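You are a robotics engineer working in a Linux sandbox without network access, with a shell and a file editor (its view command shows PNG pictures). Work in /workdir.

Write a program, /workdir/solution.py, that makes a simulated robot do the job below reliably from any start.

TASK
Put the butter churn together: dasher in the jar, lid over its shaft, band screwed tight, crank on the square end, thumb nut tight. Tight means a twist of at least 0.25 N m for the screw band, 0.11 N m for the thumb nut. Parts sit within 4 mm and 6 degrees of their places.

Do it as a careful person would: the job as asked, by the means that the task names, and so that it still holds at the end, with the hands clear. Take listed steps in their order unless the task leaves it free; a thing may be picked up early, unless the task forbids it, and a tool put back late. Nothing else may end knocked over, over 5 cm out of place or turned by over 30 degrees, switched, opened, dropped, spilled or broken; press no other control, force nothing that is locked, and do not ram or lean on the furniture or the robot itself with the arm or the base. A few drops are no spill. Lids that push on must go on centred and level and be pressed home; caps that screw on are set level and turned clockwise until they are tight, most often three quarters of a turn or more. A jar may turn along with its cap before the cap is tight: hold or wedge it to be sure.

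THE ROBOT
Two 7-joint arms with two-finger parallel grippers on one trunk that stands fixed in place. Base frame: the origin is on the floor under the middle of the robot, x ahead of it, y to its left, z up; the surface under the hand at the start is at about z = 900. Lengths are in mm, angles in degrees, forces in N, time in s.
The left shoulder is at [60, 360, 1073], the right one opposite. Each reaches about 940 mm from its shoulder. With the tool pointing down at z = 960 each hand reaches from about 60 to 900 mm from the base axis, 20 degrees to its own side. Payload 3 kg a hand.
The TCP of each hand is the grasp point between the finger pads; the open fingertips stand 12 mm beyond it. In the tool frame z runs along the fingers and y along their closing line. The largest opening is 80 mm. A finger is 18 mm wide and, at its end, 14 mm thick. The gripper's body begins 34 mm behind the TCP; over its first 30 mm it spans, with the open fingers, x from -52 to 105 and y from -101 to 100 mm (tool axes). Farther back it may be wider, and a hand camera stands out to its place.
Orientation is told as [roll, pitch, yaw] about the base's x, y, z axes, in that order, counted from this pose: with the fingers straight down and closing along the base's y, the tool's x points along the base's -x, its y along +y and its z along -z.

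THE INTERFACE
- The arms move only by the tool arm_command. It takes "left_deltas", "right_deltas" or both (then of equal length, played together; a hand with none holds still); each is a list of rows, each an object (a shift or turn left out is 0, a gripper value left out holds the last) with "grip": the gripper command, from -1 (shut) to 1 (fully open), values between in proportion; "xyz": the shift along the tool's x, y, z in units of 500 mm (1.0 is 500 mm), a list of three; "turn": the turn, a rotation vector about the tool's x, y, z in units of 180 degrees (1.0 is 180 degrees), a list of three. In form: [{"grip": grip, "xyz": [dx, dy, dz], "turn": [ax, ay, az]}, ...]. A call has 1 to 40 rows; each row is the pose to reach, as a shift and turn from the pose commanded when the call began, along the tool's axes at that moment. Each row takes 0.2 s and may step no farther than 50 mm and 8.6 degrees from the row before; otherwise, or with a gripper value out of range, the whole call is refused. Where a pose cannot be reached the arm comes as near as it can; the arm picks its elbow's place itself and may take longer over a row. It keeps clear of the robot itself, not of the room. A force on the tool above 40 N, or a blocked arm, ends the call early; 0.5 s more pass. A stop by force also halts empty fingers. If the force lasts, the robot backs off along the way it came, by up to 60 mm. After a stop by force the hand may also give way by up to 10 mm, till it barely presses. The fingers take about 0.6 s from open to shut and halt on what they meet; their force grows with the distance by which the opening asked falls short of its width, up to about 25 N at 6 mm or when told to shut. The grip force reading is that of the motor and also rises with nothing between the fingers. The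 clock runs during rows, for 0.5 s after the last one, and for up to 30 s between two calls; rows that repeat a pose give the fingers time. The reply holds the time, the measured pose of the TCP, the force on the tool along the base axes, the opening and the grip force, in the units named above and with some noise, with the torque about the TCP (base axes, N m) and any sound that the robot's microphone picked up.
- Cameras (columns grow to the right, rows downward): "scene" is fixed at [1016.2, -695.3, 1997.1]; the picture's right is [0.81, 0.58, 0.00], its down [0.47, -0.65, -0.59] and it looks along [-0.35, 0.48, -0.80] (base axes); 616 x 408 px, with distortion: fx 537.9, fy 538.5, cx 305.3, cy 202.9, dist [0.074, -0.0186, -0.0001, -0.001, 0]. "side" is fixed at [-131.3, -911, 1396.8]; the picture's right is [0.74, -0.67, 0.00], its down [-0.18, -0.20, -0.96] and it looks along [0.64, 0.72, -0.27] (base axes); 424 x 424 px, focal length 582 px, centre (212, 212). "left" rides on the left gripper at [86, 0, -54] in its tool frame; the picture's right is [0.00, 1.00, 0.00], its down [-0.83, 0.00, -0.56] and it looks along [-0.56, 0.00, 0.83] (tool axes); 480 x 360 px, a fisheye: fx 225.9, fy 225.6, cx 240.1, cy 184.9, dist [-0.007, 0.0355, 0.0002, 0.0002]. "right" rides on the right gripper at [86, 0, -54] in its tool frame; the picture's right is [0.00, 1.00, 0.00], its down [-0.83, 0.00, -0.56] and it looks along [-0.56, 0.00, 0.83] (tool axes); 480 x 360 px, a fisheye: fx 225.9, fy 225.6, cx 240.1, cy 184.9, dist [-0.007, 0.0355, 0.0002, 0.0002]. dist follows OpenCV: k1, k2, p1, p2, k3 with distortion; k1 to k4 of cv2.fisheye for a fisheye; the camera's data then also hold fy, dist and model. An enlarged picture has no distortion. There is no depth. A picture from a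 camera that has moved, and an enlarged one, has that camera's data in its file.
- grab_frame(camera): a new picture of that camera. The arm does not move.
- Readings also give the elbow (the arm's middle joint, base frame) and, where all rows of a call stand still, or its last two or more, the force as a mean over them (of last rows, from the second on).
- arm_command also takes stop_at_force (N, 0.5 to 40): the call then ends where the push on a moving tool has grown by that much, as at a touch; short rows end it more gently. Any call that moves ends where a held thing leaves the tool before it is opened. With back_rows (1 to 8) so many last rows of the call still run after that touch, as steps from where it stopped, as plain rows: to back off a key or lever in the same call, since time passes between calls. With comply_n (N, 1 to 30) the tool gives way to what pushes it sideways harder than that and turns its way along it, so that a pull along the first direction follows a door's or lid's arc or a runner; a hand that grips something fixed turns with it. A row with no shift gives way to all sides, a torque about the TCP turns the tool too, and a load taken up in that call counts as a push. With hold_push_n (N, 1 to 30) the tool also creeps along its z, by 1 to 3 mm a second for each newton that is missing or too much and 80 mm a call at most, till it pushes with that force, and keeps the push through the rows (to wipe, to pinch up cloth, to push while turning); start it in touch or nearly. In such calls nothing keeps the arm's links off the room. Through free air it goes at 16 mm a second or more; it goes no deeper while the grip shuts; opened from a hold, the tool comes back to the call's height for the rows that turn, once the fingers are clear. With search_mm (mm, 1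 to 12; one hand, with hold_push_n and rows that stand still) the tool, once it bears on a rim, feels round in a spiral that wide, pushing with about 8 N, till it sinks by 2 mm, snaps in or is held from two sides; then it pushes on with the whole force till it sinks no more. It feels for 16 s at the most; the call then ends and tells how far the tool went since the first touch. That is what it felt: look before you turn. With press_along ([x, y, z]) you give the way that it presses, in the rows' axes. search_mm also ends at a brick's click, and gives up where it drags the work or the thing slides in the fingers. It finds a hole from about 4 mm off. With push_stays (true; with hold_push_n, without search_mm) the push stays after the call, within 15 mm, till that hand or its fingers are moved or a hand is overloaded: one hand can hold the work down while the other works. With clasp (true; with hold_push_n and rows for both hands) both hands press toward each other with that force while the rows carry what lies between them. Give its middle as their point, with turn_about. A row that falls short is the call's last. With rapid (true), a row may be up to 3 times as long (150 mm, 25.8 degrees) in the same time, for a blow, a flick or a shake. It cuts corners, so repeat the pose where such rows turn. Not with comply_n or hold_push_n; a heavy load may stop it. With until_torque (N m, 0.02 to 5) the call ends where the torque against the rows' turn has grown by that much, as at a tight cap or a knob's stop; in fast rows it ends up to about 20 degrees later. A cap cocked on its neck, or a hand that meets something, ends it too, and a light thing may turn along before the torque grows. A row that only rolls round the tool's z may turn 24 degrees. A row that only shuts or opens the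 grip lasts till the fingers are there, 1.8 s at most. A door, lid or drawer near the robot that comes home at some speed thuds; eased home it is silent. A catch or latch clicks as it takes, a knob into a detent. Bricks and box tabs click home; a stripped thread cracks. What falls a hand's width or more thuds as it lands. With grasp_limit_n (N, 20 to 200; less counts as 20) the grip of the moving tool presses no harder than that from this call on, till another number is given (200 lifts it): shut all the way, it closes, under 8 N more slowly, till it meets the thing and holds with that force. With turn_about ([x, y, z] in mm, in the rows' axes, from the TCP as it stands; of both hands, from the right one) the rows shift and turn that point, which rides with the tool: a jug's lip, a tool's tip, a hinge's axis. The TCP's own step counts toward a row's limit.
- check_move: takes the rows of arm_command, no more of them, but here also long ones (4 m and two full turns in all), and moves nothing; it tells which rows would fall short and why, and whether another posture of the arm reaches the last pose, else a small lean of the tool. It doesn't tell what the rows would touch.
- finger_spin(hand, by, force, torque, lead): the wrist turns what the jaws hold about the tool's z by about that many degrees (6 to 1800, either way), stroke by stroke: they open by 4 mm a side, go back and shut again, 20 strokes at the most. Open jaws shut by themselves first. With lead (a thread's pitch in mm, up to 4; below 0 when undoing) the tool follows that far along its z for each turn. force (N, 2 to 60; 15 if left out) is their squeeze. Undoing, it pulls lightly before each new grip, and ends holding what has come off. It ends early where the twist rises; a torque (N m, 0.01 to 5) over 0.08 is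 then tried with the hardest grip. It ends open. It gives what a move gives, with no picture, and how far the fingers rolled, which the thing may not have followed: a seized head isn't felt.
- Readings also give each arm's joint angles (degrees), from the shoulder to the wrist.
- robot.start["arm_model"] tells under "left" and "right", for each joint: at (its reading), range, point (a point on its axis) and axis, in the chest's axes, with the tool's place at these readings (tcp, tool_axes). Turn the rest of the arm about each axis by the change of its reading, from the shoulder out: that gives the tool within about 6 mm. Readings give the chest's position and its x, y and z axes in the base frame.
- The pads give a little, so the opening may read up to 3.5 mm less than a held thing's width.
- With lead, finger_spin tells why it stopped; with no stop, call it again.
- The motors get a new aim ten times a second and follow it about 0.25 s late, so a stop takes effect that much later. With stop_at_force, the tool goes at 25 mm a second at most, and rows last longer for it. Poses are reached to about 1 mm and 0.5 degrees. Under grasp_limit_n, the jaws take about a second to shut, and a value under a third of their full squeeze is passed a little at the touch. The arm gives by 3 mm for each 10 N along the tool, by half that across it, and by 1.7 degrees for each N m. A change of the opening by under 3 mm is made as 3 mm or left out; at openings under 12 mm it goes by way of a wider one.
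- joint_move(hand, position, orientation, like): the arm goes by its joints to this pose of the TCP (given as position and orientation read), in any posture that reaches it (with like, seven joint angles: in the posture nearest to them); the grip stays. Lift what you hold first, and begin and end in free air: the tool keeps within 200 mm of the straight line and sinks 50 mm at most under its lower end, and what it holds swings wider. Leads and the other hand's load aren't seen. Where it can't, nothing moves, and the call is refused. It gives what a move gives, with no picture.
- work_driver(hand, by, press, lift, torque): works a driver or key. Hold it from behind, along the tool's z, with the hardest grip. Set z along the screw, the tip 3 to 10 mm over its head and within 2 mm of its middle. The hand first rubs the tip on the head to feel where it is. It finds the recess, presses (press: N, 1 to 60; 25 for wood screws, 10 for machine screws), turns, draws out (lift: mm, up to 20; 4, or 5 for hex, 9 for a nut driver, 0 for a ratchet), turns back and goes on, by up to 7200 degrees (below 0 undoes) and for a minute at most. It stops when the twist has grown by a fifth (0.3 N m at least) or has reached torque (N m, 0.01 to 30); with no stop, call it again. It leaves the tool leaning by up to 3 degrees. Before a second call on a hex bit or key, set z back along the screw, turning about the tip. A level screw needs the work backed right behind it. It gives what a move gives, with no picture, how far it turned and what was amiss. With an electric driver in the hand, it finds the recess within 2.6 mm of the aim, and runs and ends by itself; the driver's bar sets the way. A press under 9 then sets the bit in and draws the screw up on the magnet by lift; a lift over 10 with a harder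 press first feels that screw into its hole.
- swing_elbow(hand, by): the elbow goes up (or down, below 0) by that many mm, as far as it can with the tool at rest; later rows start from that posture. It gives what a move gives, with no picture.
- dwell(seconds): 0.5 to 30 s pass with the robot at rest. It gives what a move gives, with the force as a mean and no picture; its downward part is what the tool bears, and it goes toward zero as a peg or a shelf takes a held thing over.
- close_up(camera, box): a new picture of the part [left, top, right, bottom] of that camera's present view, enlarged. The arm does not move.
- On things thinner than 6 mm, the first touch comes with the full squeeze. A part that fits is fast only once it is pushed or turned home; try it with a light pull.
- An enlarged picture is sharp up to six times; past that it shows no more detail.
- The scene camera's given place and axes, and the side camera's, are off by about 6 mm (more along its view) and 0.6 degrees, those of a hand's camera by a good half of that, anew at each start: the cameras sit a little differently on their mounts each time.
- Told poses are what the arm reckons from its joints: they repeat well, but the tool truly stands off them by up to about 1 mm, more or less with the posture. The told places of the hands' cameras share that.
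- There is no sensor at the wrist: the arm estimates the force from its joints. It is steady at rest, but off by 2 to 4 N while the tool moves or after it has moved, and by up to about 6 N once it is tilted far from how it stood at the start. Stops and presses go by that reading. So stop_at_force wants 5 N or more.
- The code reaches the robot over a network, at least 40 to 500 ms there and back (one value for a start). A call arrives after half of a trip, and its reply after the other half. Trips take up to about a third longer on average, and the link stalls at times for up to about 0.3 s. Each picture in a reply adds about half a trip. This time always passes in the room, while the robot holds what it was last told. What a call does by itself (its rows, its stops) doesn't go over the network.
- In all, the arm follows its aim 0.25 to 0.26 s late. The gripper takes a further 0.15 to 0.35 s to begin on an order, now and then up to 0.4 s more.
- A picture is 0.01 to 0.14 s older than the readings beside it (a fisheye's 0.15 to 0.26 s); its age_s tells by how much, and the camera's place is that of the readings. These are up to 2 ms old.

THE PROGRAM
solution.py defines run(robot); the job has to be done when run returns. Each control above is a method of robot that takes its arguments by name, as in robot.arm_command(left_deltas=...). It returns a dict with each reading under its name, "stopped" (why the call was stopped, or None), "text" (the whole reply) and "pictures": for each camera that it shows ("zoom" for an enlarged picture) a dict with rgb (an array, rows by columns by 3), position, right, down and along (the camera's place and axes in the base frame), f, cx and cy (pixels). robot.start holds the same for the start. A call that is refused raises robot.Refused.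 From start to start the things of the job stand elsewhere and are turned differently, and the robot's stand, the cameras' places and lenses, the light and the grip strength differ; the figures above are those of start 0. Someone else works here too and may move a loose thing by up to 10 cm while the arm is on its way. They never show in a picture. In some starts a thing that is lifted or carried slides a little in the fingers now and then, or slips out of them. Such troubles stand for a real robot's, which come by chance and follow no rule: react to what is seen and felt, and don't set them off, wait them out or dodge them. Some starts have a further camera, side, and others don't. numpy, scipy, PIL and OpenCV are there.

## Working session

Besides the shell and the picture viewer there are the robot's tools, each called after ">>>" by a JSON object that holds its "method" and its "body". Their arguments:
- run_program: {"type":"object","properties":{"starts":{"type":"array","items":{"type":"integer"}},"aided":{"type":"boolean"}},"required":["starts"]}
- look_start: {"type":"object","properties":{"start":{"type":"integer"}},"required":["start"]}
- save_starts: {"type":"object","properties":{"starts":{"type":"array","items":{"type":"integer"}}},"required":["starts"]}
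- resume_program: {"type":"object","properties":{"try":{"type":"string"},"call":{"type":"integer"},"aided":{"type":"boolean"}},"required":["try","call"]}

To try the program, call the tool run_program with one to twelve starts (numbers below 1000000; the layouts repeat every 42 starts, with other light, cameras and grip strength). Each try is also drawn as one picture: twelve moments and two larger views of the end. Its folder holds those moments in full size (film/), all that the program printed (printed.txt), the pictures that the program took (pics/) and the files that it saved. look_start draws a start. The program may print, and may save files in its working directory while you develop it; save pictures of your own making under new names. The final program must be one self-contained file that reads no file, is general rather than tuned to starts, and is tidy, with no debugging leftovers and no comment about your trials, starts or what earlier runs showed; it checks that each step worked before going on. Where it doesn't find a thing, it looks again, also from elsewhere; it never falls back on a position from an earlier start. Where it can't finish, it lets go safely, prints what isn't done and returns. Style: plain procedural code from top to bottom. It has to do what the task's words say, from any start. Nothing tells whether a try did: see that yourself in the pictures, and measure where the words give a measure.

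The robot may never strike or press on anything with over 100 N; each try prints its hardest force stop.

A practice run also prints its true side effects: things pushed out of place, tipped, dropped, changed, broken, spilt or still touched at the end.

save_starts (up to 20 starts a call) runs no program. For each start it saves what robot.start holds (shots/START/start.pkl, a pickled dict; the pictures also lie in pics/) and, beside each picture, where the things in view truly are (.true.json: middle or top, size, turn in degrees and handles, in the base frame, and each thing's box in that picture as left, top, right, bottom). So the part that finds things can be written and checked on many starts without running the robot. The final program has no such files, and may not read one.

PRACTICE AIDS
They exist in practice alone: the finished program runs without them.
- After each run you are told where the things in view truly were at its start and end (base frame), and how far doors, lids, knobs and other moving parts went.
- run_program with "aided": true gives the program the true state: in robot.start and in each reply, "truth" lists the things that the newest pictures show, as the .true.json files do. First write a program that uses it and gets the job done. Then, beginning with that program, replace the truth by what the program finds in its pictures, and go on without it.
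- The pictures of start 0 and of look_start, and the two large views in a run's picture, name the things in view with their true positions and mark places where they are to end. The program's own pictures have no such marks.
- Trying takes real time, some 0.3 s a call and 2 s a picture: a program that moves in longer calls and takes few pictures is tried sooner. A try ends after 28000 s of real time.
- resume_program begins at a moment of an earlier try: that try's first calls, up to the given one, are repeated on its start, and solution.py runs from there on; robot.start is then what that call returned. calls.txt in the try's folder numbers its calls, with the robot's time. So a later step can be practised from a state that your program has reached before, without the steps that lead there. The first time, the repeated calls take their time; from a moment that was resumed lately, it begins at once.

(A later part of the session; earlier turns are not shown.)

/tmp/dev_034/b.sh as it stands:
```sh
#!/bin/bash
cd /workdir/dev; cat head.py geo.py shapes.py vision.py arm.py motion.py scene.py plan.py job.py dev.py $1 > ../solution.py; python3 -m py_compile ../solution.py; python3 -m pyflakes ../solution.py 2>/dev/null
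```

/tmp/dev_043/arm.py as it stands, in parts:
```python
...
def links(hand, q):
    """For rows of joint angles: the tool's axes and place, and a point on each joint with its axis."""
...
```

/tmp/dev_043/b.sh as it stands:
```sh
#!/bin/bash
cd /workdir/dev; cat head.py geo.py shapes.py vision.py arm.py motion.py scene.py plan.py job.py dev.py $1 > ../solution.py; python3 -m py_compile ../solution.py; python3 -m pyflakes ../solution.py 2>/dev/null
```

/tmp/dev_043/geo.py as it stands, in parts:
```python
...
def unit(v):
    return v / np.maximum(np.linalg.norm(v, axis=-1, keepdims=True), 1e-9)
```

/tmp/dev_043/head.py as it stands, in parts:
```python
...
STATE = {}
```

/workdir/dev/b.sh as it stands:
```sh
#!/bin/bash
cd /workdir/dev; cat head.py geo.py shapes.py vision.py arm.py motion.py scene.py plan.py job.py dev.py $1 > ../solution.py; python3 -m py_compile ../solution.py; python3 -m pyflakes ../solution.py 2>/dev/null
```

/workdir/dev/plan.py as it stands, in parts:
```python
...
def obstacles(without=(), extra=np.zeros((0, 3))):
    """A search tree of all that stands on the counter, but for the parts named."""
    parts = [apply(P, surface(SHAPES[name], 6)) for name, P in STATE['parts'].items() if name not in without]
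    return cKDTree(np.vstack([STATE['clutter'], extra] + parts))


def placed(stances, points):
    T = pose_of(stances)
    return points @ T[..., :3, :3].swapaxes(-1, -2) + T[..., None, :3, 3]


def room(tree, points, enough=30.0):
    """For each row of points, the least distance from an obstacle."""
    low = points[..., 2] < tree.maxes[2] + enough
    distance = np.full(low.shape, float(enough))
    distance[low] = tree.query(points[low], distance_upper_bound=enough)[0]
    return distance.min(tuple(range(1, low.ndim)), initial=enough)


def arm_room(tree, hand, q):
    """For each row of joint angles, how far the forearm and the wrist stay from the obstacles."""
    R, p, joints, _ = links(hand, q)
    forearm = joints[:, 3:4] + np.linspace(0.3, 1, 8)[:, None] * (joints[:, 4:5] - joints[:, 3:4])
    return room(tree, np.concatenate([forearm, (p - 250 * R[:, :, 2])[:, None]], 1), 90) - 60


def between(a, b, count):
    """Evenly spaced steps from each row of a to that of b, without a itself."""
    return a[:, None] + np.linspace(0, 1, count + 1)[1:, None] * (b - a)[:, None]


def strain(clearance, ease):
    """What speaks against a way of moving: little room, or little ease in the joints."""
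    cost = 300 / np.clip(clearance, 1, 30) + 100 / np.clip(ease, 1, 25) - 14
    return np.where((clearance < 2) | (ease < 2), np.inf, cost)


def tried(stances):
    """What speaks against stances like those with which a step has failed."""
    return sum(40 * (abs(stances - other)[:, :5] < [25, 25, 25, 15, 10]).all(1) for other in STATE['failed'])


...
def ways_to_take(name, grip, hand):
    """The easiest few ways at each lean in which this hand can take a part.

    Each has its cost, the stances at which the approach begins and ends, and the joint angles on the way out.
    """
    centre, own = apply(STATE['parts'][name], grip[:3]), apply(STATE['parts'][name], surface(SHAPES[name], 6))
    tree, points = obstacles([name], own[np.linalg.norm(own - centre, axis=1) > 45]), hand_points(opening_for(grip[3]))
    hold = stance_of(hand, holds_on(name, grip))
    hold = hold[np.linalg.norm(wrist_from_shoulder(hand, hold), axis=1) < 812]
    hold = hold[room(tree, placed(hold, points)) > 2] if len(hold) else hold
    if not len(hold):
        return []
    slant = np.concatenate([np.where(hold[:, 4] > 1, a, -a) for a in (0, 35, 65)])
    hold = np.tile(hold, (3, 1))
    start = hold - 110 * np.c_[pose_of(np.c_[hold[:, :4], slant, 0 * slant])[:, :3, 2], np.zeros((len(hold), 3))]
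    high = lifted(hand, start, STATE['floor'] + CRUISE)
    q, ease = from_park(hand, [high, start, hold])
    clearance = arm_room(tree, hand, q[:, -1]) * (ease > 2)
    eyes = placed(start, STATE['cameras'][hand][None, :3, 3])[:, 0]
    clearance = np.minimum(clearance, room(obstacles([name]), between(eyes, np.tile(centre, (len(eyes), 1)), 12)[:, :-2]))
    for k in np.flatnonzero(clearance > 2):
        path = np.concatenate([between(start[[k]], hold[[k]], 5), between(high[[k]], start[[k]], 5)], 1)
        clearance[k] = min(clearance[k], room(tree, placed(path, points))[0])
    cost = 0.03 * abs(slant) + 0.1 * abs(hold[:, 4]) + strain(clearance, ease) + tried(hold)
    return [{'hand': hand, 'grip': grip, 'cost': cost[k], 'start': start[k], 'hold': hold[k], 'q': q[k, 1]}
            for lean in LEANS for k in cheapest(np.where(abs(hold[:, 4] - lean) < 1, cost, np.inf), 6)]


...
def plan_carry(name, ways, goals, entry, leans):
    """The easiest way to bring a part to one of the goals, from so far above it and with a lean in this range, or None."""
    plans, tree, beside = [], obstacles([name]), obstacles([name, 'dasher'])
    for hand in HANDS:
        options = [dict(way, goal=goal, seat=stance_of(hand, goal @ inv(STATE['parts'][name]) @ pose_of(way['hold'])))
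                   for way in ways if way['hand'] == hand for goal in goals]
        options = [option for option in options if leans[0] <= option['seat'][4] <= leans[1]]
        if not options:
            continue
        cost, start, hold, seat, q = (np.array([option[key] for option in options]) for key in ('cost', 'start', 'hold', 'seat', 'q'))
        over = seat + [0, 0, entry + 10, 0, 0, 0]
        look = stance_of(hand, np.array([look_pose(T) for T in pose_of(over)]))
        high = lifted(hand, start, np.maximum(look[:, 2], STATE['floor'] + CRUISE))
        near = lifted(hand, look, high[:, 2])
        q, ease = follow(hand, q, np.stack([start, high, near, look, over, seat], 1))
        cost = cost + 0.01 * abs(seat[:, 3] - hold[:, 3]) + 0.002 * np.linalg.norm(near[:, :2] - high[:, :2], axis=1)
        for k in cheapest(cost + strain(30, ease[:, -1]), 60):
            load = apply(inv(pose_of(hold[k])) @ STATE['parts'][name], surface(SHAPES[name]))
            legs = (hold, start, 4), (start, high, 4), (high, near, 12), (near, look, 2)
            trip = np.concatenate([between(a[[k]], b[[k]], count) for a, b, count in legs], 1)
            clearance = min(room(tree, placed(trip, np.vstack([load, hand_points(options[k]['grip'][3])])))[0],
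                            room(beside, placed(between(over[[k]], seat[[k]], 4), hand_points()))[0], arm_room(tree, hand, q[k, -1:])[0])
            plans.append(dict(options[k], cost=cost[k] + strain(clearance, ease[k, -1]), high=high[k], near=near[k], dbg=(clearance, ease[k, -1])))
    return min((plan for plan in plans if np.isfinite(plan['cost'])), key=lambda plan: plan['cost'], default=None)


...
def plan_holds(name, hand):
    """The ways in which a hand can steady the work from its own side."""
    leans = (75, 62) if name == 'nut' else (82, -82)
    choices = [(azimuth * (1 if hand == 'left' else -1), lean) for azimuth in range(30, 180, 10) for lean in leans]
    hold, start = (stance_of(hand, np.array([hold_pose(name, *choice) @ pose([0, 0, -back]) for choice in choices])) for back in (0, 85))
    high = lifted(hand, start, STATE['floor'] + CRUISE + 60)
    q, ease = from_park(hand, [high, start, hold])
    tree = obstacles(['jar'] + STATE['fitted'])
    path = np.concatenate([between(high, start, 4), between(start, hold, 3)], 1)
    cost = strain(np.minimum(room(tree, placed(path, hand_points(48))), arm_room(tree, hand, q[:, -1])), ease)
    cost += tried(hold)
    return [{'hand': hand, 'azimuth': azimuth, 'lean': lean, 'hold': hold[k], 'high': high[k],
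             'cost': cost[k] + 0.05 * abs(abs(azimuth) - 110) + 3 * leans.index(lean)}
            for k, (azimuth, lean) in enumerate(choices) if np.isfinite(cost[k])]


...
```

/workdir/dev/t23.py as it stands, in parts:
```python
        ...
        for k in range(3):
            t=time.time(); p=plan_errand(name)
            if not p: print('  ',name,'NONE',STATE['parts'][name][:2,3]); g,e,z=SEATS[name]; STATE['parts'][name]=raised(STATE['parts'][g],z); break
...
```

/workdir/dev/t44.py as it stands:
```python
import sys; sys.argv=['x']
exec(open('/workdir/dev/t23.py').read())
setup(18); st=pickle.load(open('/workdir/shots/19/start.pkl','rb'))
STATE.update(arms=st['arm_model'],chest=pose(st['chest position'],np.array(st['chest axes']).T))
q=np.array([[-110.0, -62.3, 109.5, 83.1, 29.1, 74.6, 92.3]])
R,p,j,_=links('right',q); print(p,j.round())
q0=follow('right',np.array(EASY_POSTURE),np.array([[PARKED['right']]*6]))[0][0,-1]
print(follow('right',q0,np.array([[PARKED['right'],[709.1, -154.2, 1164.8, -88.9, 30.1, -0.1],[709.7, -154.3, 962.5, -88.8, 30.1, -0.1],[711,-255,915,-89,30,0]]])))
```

```bash
cd /workdir/dev; cat >> t44.py <<'F'
print(links('right',q)[3][0].round(2))
F
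python3 t44.py | tail -n 7; sed -i 's/p=plan_errand(name)/p=plan_errand(name,[way for grip in GRIPS[name] for hand in HANDS for way in ways_to_take(name, grip, hand)])/' t23.py; cat t20.py | head -20; (time python3 t23.py go > /tmp/plans_before.txt) 2>&1 | grep real; cat /tmp/plans_before.txt | cut -c1-150
```

```text
[[ 0.    0.    1.  ]
 [ 0.94 -0.34  0.  ]
 [ 0.3   0.83  0.46]
 [-0.16  0.53 -0.83]
 [ 0.97 -0.08 -0.24]
 [-0.05  0.87 -0.49]
 [ 0.02 -0.49 -0.87]]
exec(open('/workdir/dev/dbg.py').read()); exec(open('/workdir/dev/scene.py').read())
import time
STATE['floor']=901.5
S=[0,2,3,5,8,9,12,15,17,18,25,28]
def foot(name,T):
    t=T[name]; p=np.r_[t['centre'][:2],901.5]; R=spin('z',t['yaw'])
    if name=='crank': p=p-27.5*R[:,0]
    return pose(p,R)
def data(s):
    d=f'/workdir/runs/032_start{s}/'; T,m=pickle.load(open(d+'truth.pkl','rb'))
    return T,[LV(f) for f in sorted(glob.glob(d+'v*_survey.pkl'))]
if __name__=='__main__':
  for s in S:
    T,V=data(s); t=time.time(); o=''
    for name in MARKS:
        sc=likely_places(V,name); P=cell_points(0)
        d=np.linalg.norm(P-foot(name,T)[:3,3],axis=-1)
        k=np.unravel_index(np.argmax(sc*(d<70)),CELLS); k2=np.unravel_index(np.argmax(sc*(d>70)),CELLS)
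        o+=f' {name} {sc[k]:.2f}({d[k]:.0f})/{sc[k2]:.2f}'
    print(s,o,'%.1fs'%(time.time()-t))
real	4m37.718s
start 0 [662. -11.] [707, 695] 22047
  dasher left   cost 3.2 pick [ 789.   -8. 1069.  -40.   30.] via [  0.   0. 110.] to [661. -10. -36.] [30. 25.] 4s
  lid    left   cost 0.4 pick [ 673.  147.  932. -140.   -0.] via [  0.   0. 110.] to [ 662.  -11. -136.] [30. 29.] 7s
  band   right  cost 13.8 pick [ 713. -318.  917. -130.  -50.] via [  0.   0. 110.] to [ 662.  -13. -102.] [17. 25.] 3s
  crank  right  cost 12.9 pick [ 704. -185.  917.  104.  -15.] via [  0.   0. 110.] to [661. -11. 199.] [20. 40.] 3s
  nut    right  cost 2.2 pick [ 770. -102.  916.  130.   -0.] via [  0.   0. 110.] to [662. -11. 137.] [29. 21.] 2s
start 2 [755.  25.] [771, 794] 14873
  dasher left   cost 3.3 pick [ 768.  181. 1069. -190.  -30.] via [  0.   0. 110.] to [ 754.   25. -191.] [30. 37.] 2s
  lid    left   cost 2.0 pick [ 772.  282.  931. -190.  -15.] via [  0.   0. 110.] to [ 754.   25. -187.] [30. 27.] 4s
  band   right  cost 51.3 pick [ 794. -122.  918.  200.  -42.] via [-59. -22.  90.] to [753.  24. 204.] [15. 28.] 6s
  crank  right  cost 5.7 pick [ 696. -159.  918.   80.   30.] via [-11. -62.  90.] to [754.  24.  24.] [30. 22.] 2s
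  nut    right  cost 184.8 pick [ 905. -127.  918.  180.  -42.] via [-100.    0.   46.] to [753.  25. 190.] [ 3. 50.] 2s
start 3 [508. 197.] [476, 714] 30618
  dasher left   cost 0.3 pick [ 586.   72. 1070.    0.   -0.] via [  0.   0. 110.] to [508. 197.  -1.] [30. 43.] 4s
  lid    left   cost 2.5 pick [ 667. -126.  931.  -90.   15.] via [  0.   0. 110.] to [508. 198. -89.] [30. 24.] 5s
  band   right  cost 13.8 pick [ 539. -215.  917.  160.  -50.] via [  0.   0. 110.] to [506. 198. 163.] [17. 25.] 6s
  crank  left   cost 2.0 pick [ 568.  -55.  917. -132.  -15.] via [  0.   0. 110.] to [ 508.  196. -130.] [30. 40.] 5s
  nut    left   cost 1.8 pick [ 667.  -13.  916. -170.   -0.] via [  0.   0. 110.] to [ 508.  197. -159.] [30. 22.] 4s
start 5 [762. -71.] [823, 759] 14423
  dasher right  cost 4.6 pick [ 685.  193. 1069.  200.  -30.] via [-59. -22.  90.] to [761. -72. 201.] [30. 27.] 3s
  lid    left   cost 3.4 pick [ 724.   83.  931. -200.  -30.] via [  0.   0. 110.] to [ 761.  -70. -211.] [30. 31.] 4s
  band   right  cost 13.3 pick [ 695. -225.  917.  170.  -50.] via [  0.   0. 110.] to [760. -71. 177.] [17. 48.] 3s
  RELAY crank  right knob cost 40.0 pick [ 787. -310.  933.   30.   30.] via [-86. -50.  46.] to [ 718. -575.   46.] [22. 46.] 2s
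  crank  right  cost 3.4 pick [ 704. -519.  917.   96.  -15.] via [  0.   0. 110.] to [761. -71. 201.] [30. 36.] 3s
  nut    right  cost 3.1 pick [ 708. -351.  917.  170.  -15.] via [-62.  11.  90.] to [761. -71. 169.] [30. 32.] 4s
start 8 [649.   1.] [689, 691] 26152
  dasher left   cost 1.8 pick [ 720.  129. 1069. -200.  -15.] via [  0.   0. 110.] to [ 648.    1. -198.] [30. 31.] 3s
  lid    left   cost 0.4 pick [ 591.  168.  932. -200.   -0.] via [  0.   0. 110.] to [ 649.    1. -196.] [30. 29.] 4s
  band   right  cost 45.6 pick [ 733. -184.  918.  170.  -42.] via [-62.  11.  90.] to [647.   1. 167.] [10. 49.] 8s
  crank  right  cost 8.3 pick [ 715. -291.  917.  149.  -50.] via [-85.  51.  46.] to [647.   1. 171.] [30. 42.] 1s
  nut    right  cost 23.4 pick [746. -64. 918.  90.  30.] via [  0.   0. 110.] to [649.  -0.  89.] [17. 30.] 1s
start 9 [555.  68.] [574, 654] 33058
  dasher left   cost 0.3 pick [ 644.  200. 1070.   50.   -0.] via [  0.   0. 110.] to [555.  68.  44.] [30. 40.] 4s
  lid    left   cost 0.4 pick [545. 256. 932.  40.  -0.] via [  0.   0. 110.] to [555.  68.  48.] [30. 35.] 6s
  band   right  cost 18.2 pick [ 595. -170.  917.  150.  -50.] via [-55.  32.  90.] to [553.  69. 140.] [17. 36.] 5s
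  RELAY crank  left  knob cost 12.4 pick [ 684.  111.  934. -130.   -0.] via [  0.   0. 110.] to [ 645.  290. -153.] [30. 39.] 5s
  crank  left   cost 1.8 pick [607. 248. 917.  38.  15.] via [  0.   0. 110.] to [554.  68.  39.] [30. 35.] 5s
  nut    left   cost 6.4 pick [ 577.  -49.  917. -130.  -50.] via [-41. -48.  90.] to [ 553.   66. -136.] [30. 38.] 3s
start 12 [761.  63.] [761, 818] 31886
  dasher left   cost 3.4 pick [ 826.  177. 1069. -200.  -30.] via [  0.   0. 110.] to [ 760.   64. -208.] [30. 26.] 2s
  lid    left   cost 2.0 pick [ 741.  276.  931. -190.  -15.] via [  0.   0. 110.] to [ 760.   63. -199.] [30. 27.] 4s
  band   right  cost 13.3 pick [ 650. -133.  917.  170.  -50.] via [  0.   0. 110.] to [759.  63. 171.] [17. 38.] 5s
  crank  left   cost 23.0 pick [ 730. -104.  917. -176.  -15.] via [-63.  -4.  90.] to [ 760.   63. -173.] [30. 23.] 3s
  nut    left   cost 4.4 pick [ 724. -167.  918.  -70.   30.] via [-22.  59.  90.] to [760.  64. -64.] [30. 29.] 3s
start 15 [ 636. -123.] [751, 622] 31627
  dasher left   cost 3.3 pick [ 756.   49. 1069. -210.  -15.] via [  0.   0. 110.] to [ 635. -122. -222.] [30. 19.] 3s
  lid    right  cost 2.2 pick [662. 140. 931.  70.  15.] via [  0.   0. 110.] to [ 636. -124.   78.] [30. 24.] 8s
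  RELAY band   right  cost 30.1 pick [ 757. -120.  917.  140.   15.] via [  0.   0. 110.] to [632.  55. 130.] [30. 17.] 6s
  band   left   cost 13.3 pick [633.  58. 917.  70. -50.] via [  0.   0. 110.] to [ 637. -121.   62.] [17. 25.] 9s
  crank  right  cost 5.0 pick [ 629. -371.  918.  -90.  -30.] via [  0. -63.  90.] to [ 637. -124.  -52.] [30. 38.] 5s
  nut    right  cost 8.5 pick [ 796. -246.  917.  -70.   15.] via [-22.  59.  90.] to [ 636. -122.  -52.] [29. 17.] 2s
start 17 [586. 279.] [532, 827] 38139
  dasher left   cost 0.2 pick [ 701.  246. 1070.    0.   -0.] via [  0.   0. 110.] to [586. 279.  -2.] [30. 28.] 4s
  lid    left   cost 3.3 pick [592. 170. 931.  60.  30.] via [  0.   0. 110.] to [585. 278.  65.] [30. 45.] 4s
  band   right  cost 13.6 pick [608.  14. 917. 160. -50.] via [  0.   0. 110.] to [584. 279. 191.] [17. 35.] 11s
  RELAY crank  right knob cost 22.2 pick [ 671. -176.  933.   30.   30.] via [-55. -32.  90.] to [587.  63.  33.] [30. 38.] 7s
  crank  left   cost 2.3 pick [ 584.    7.  917. -104.  -15.] via [  0.   0. 110.] to [586. 278. -69.] [30. 44.] 6s
  nut    left   cost 2.1 pick [749.  44. 917. -60.  15.] via [  0.   0. 110.] to [586. 280. -51.] [30. 26.] 5s
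start 18 [752.  45.] [760, 802] 12964
  dasher left   cost 3.4 pick [ 808.  200. 1069. -190.  -30.] via [  0.   0. 110.] to [ 751.   45. -193.] [30. 37.] 2s
  lid    left   cost 2.4 pick [ 705.  207.  931. -110.  -15.] via [  0.   0. 110.] to [ 751.   45. -168.] [30. 28.] 6s
  RELAY band   right  cost 32.1 pick [ 808. -242.  918.   40.   30.] via [-48. -41.  90.] to [ 727. -113.   55.] [23. 49.] 6s
  band   left   cost 13.3 pick [ 726. -112.  917. -170.  -50.] via [  0.   0. 110.] to [ 750.   44. -163.] [17. 32.] 5s
  RELAY crank  right knob cost 64.8 pick [ 903. -150.  932.  170.  -50.] via [-98.  17.  46.] to [708. 276. 208.] [11. 11.] 2s
  crank  left   cost 3.2 pick [728. 223. 917. -81. -15.] via [  0.   0. 110.] to [ 751.   45. -218.] [30. 25.] 4s
  nut    right  cost 5.8 pick [ 809. -336.  918.   20.   30.] via [  0.   0. 110.] to [751.  44.  40.] [30. 17.] 4s
start 25 [710.  81.] [707, 785] 17759
  dasher left   cost 2.3 pick [ 792.  309. 1069. -180.  -15.] via [  0.   0. 110.] to [ 709.   81. -172.] [30. 24.] 2s
  lid    left   cost 2.1 pick [ 829.  168.  931. -170.  -15.] via [  0.   0. 110.] to [ 709.   81. -172.] [30. 24.] 2s
  band   left   cost 18.3 pick [ 750.  -50.  917. -140.  -50.] via [-48. -41.  90.] to [ 708.   80. -143.] [17. 21.] 2s
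  RELAY crank  right knob cost 147.7 pick [877. -14. 932. 180. -50.] via [  0.   0. 110.] to [ 675. -157.  133.] [ 5. 15.] 2s
  crank  right  cost 25.1 pick [ 727. -137.  918.   23.   30.] via [  0.   0. 110.] to [710.  80.  78.] [30. 18.] 4s
  nut    right  cost 15.2 pick [ 819. -131.  918.   30.   30.] via [-86. -50.  46.] to [709.  81.  -8.] [26. 18.] 2s
start 28 [663. -98.] [757, 657] 33561
  dasher right  cost 0.9 pick [ 574.    4. 1070.   50.   -0.] via [  0.   0. 110.] to [663. -98. 120.] [30. 26.] 4s
  lid    right  cost 1.9 pick [679.  81. 931.  50.  15.] via [  0.   0. 110.] to [662. -99.  43.] [30. 29.] 5s
  band   right  cost 14.8 pick [ 617. -289.  917.  140.  -50.] via [  0.   0. 110.] to [661. -96. 135.] [17. 40.] 4s
  crank  right  cost 32.1 pick [ 784. -196.  916.   -6.   -0.] via [  0.   0. 110.] to [663. -98. -20.] [12. 21.] 2s
  nut    right  cost 0.4 pick [ 537. -138.  916.    0.   -0.] via [  0.   0. 110.] to [663. -98.  -1.] [30. 28.] 5s
```

```bash
cd /workdir/dev; python3 - <<'F'
def sub(f,a,b,n=1):
    s=open(f).read(); assert s.count(a)>=1,(f,a); open(f,'w').write(s.replace(a,b) if n==0 else s.replace(a,b,n))
sub('plan.py','''    """For each row of joint angles, how far the forearm and the wrist stay from the obstacles."""
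    R, p, joints, _ = links(hand, q)
    forearm = joints[:, 3:4] + np.linspace(0.3, 1, 8)[:, None] * (joints[:, 4:5] - joints[:, 3:4])
    return room(tree, np.concatenate([forearm, (p - 250 * R[:, :, 2])[:, None]], 1), 90) - 60
''','''    """For each route of joint angles, how far the forearm, its bulge at the wrist and the wrist stay from the obstacles."""
    R, p, joints, axes = links(hand, q.reshape(-1, 7))
    forearm = joints[:, 3:4] + np.linspace(0.3, 1, 8)[:, None] * (joints[:, 4:5] - joints[:, 3:4])
    points = np.concatenate([forearm, forearm[:, 4:] + 75 * axes[:, 5:6], (p - 250 * R[:, :, 2])[:, None]], 1)
    return room(tree, points.reshape(len(q), -1, 3), 90) - 60
''')
sub('plan.py','''    clearance = arm_room(tree, hand, q[:, -1]) * (ease > 2)
    eyes = placed(start, STATE['cameras'][hand][None, :3, 3])[:, 0]
    clearance = np.minimum(clearance, room(obstacles([name]), between(eyes, np.tile(centre, (len(eyes), 1)), 12)[:, :-2]))
''','''    clearance = arm_room(tree, hand, q) * (ease > 2)
    for share in (0.35, 1):
        eyes = placed(hold + share * (start - hold), STATE['cameras'][hand][None, :3, 3])[:, 0]
        clearance = np.minimum(clearance, 2 * room(tree, between(eyes, np.tile(centre, (len(eyes), 1)), 20)[:, :-3]) - 8)
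''')
sub('plan.py','''0.1 * abs(hold[:, 4]) + strain(clearance, ease) + tried(hold)''','''0.1 * abs(hold[:, 4]) + 50 * np.maximum(0.6 - unit(eyes - centre)[:, 2], 0) + strain(clearance, ease) + tried(hold)''')
sub('plan.py',"arm_room(tree, hand, q[k, -1:])[0])","arm_room(tree, hand, q[[k]])[0])")
sub('plan.py',"arm_room(tree, hand, q[:, -1])), ease)","arm_room(tree, hand, q)), ease)")
F
(python3 t23.py go 0 2 3 5 8 9 > /tmp/pa.txt & python3 t23.py go 12 15 17 18 25 28 > /tmp/pb.txt; wait); cat /tmp/pa.txt /tmp/pb.txt > /tmp/plans_after.txt; diff <(cut -c1-100 /tmp/plans_before.txt | sed 's/ [0-9]*s$//') <(cut -c1-100 /tmp/plans_after.txt| sed 's/ [0-9]*s$//') | grep -c '^>' ; grep "start\|NONE\|RELAY\|cost [2-9][0-9]\.\|cost [0-9][0-9][0-9]" /tmp/plans_after.txt | cut -c1-150
```

```text
15
start 0 [662. -11.] [707, 695] 22047
start 2 [755.  25.] [771, 794] 14873
  band   right  cost 51.3 pick [ 794. -122.  918.  200.  -42.] via [-59. -22.  90.] to [753.  24. 204.] [15. 28.] 6s
  nut    right  cost 184.8 pick [ 905. -127.  918.  180.  -42.] via [-100.    0.   46.] to [753.  25. 190.] [ 3. 50.] 2s
start 3 [508. 197.] [476, 714] 30618
start 5 [762. -71.] [823, 759] 14423
  RELAY crank  right knob cost 57.4 pick [ 787. -310.  933.   30.   30.] via [-86. -50.  46.] to [ 718. -575.   46.] [22. 46.] 2s
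start 8 [649.   1.] [689, 691] 26152
  band   right  cost 45.6 pick [ 733. -184.  918.  170.  -42.] via [-62.  11.  90.] to [647.   1. 167.] [10. 49.] 6s
  nut    right  cost 23.4 pick [746. -64. 918.  90.  30.] via [  0.   0. 110.] to [649.  -0.  89.] [17. 30.] 1s
start 9 [555.  68.] [574, 654] 33058
  RELAY crank  left  knob cost 12.4 pick [ 684.  111.  934. -130.   -0.] via [  0.   0. 110.] to [ 645.  290. -153.] [30. 39.] 5s
start 12 [761.  63.] [761, 818] 31886
  crank  left   cost 23.0 pick [ 730. -104.  917. -176.  -15.] via [-63.  -4.  90.] to [ 760.   63. -173.] [30. 23.] 2s
start 15 [ 636. -123.] [751, 622] 31627
  RELAY band   right  cost 47.5 pick [ 757. -121.  918.  130.   30.] via [  0.   0. 110.] to [631.  56.   0.] [29. 12.] 4s
  nut    right  cost 38.8 pick [ 796. -247.  916.   90.   -0.] via [ 0. 63. 90.] to [ 636. -123.   88.] [21. 21.] 6s
start 17 [586. 279.] [532, 827] 38139
  RELAY crank  right knob cost 27.1 pick [ 671. -176.  933.   30.   30.] via [-55. -32.  90.] to [587.  63.  33.] [30. 38.] 5s
start 18 [752.  45.] [760, 802] 12964
  RELAY band   right  cost 36.5 pick [ 808. -242.  918.   40.   30.] via [-48. -41.  90.] to [ 727. -113.   55.] [23. 49.] 5s
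  RELAY crank  right knob cost 64.8 pick [ 903. -150.  932.  170.  -50.] via [-98.  17.  46.] to [708. 276. 208.] [11. 11.] 1s
start 25 [710.  81.] [707, 785] 17759
  RELAY crank  right knob cost 163.9 pick [877. -14. 932. 180. -50.] via [  0.   0. 110.] to [692. 228. 162.] [5. 2.] 2s
  nut    right  cost 27.7 pick [ 819. -131.  918.   50.   30.] via [-41. -48.  90.] to [709.  80.  52.] [15. 25.] 2s
start 28 [663. -98.] [757, 657] 33561
  RELAY crank  right knob cost 36.1 pick [ 729. -190.  934.  120.   -0.] via [  0.   0. 110.] to [531.  99. 106.] [14. 32.] 2s
```

```bash
cd /workdir/dev; ./b.sh
```

```text
(no output)
```

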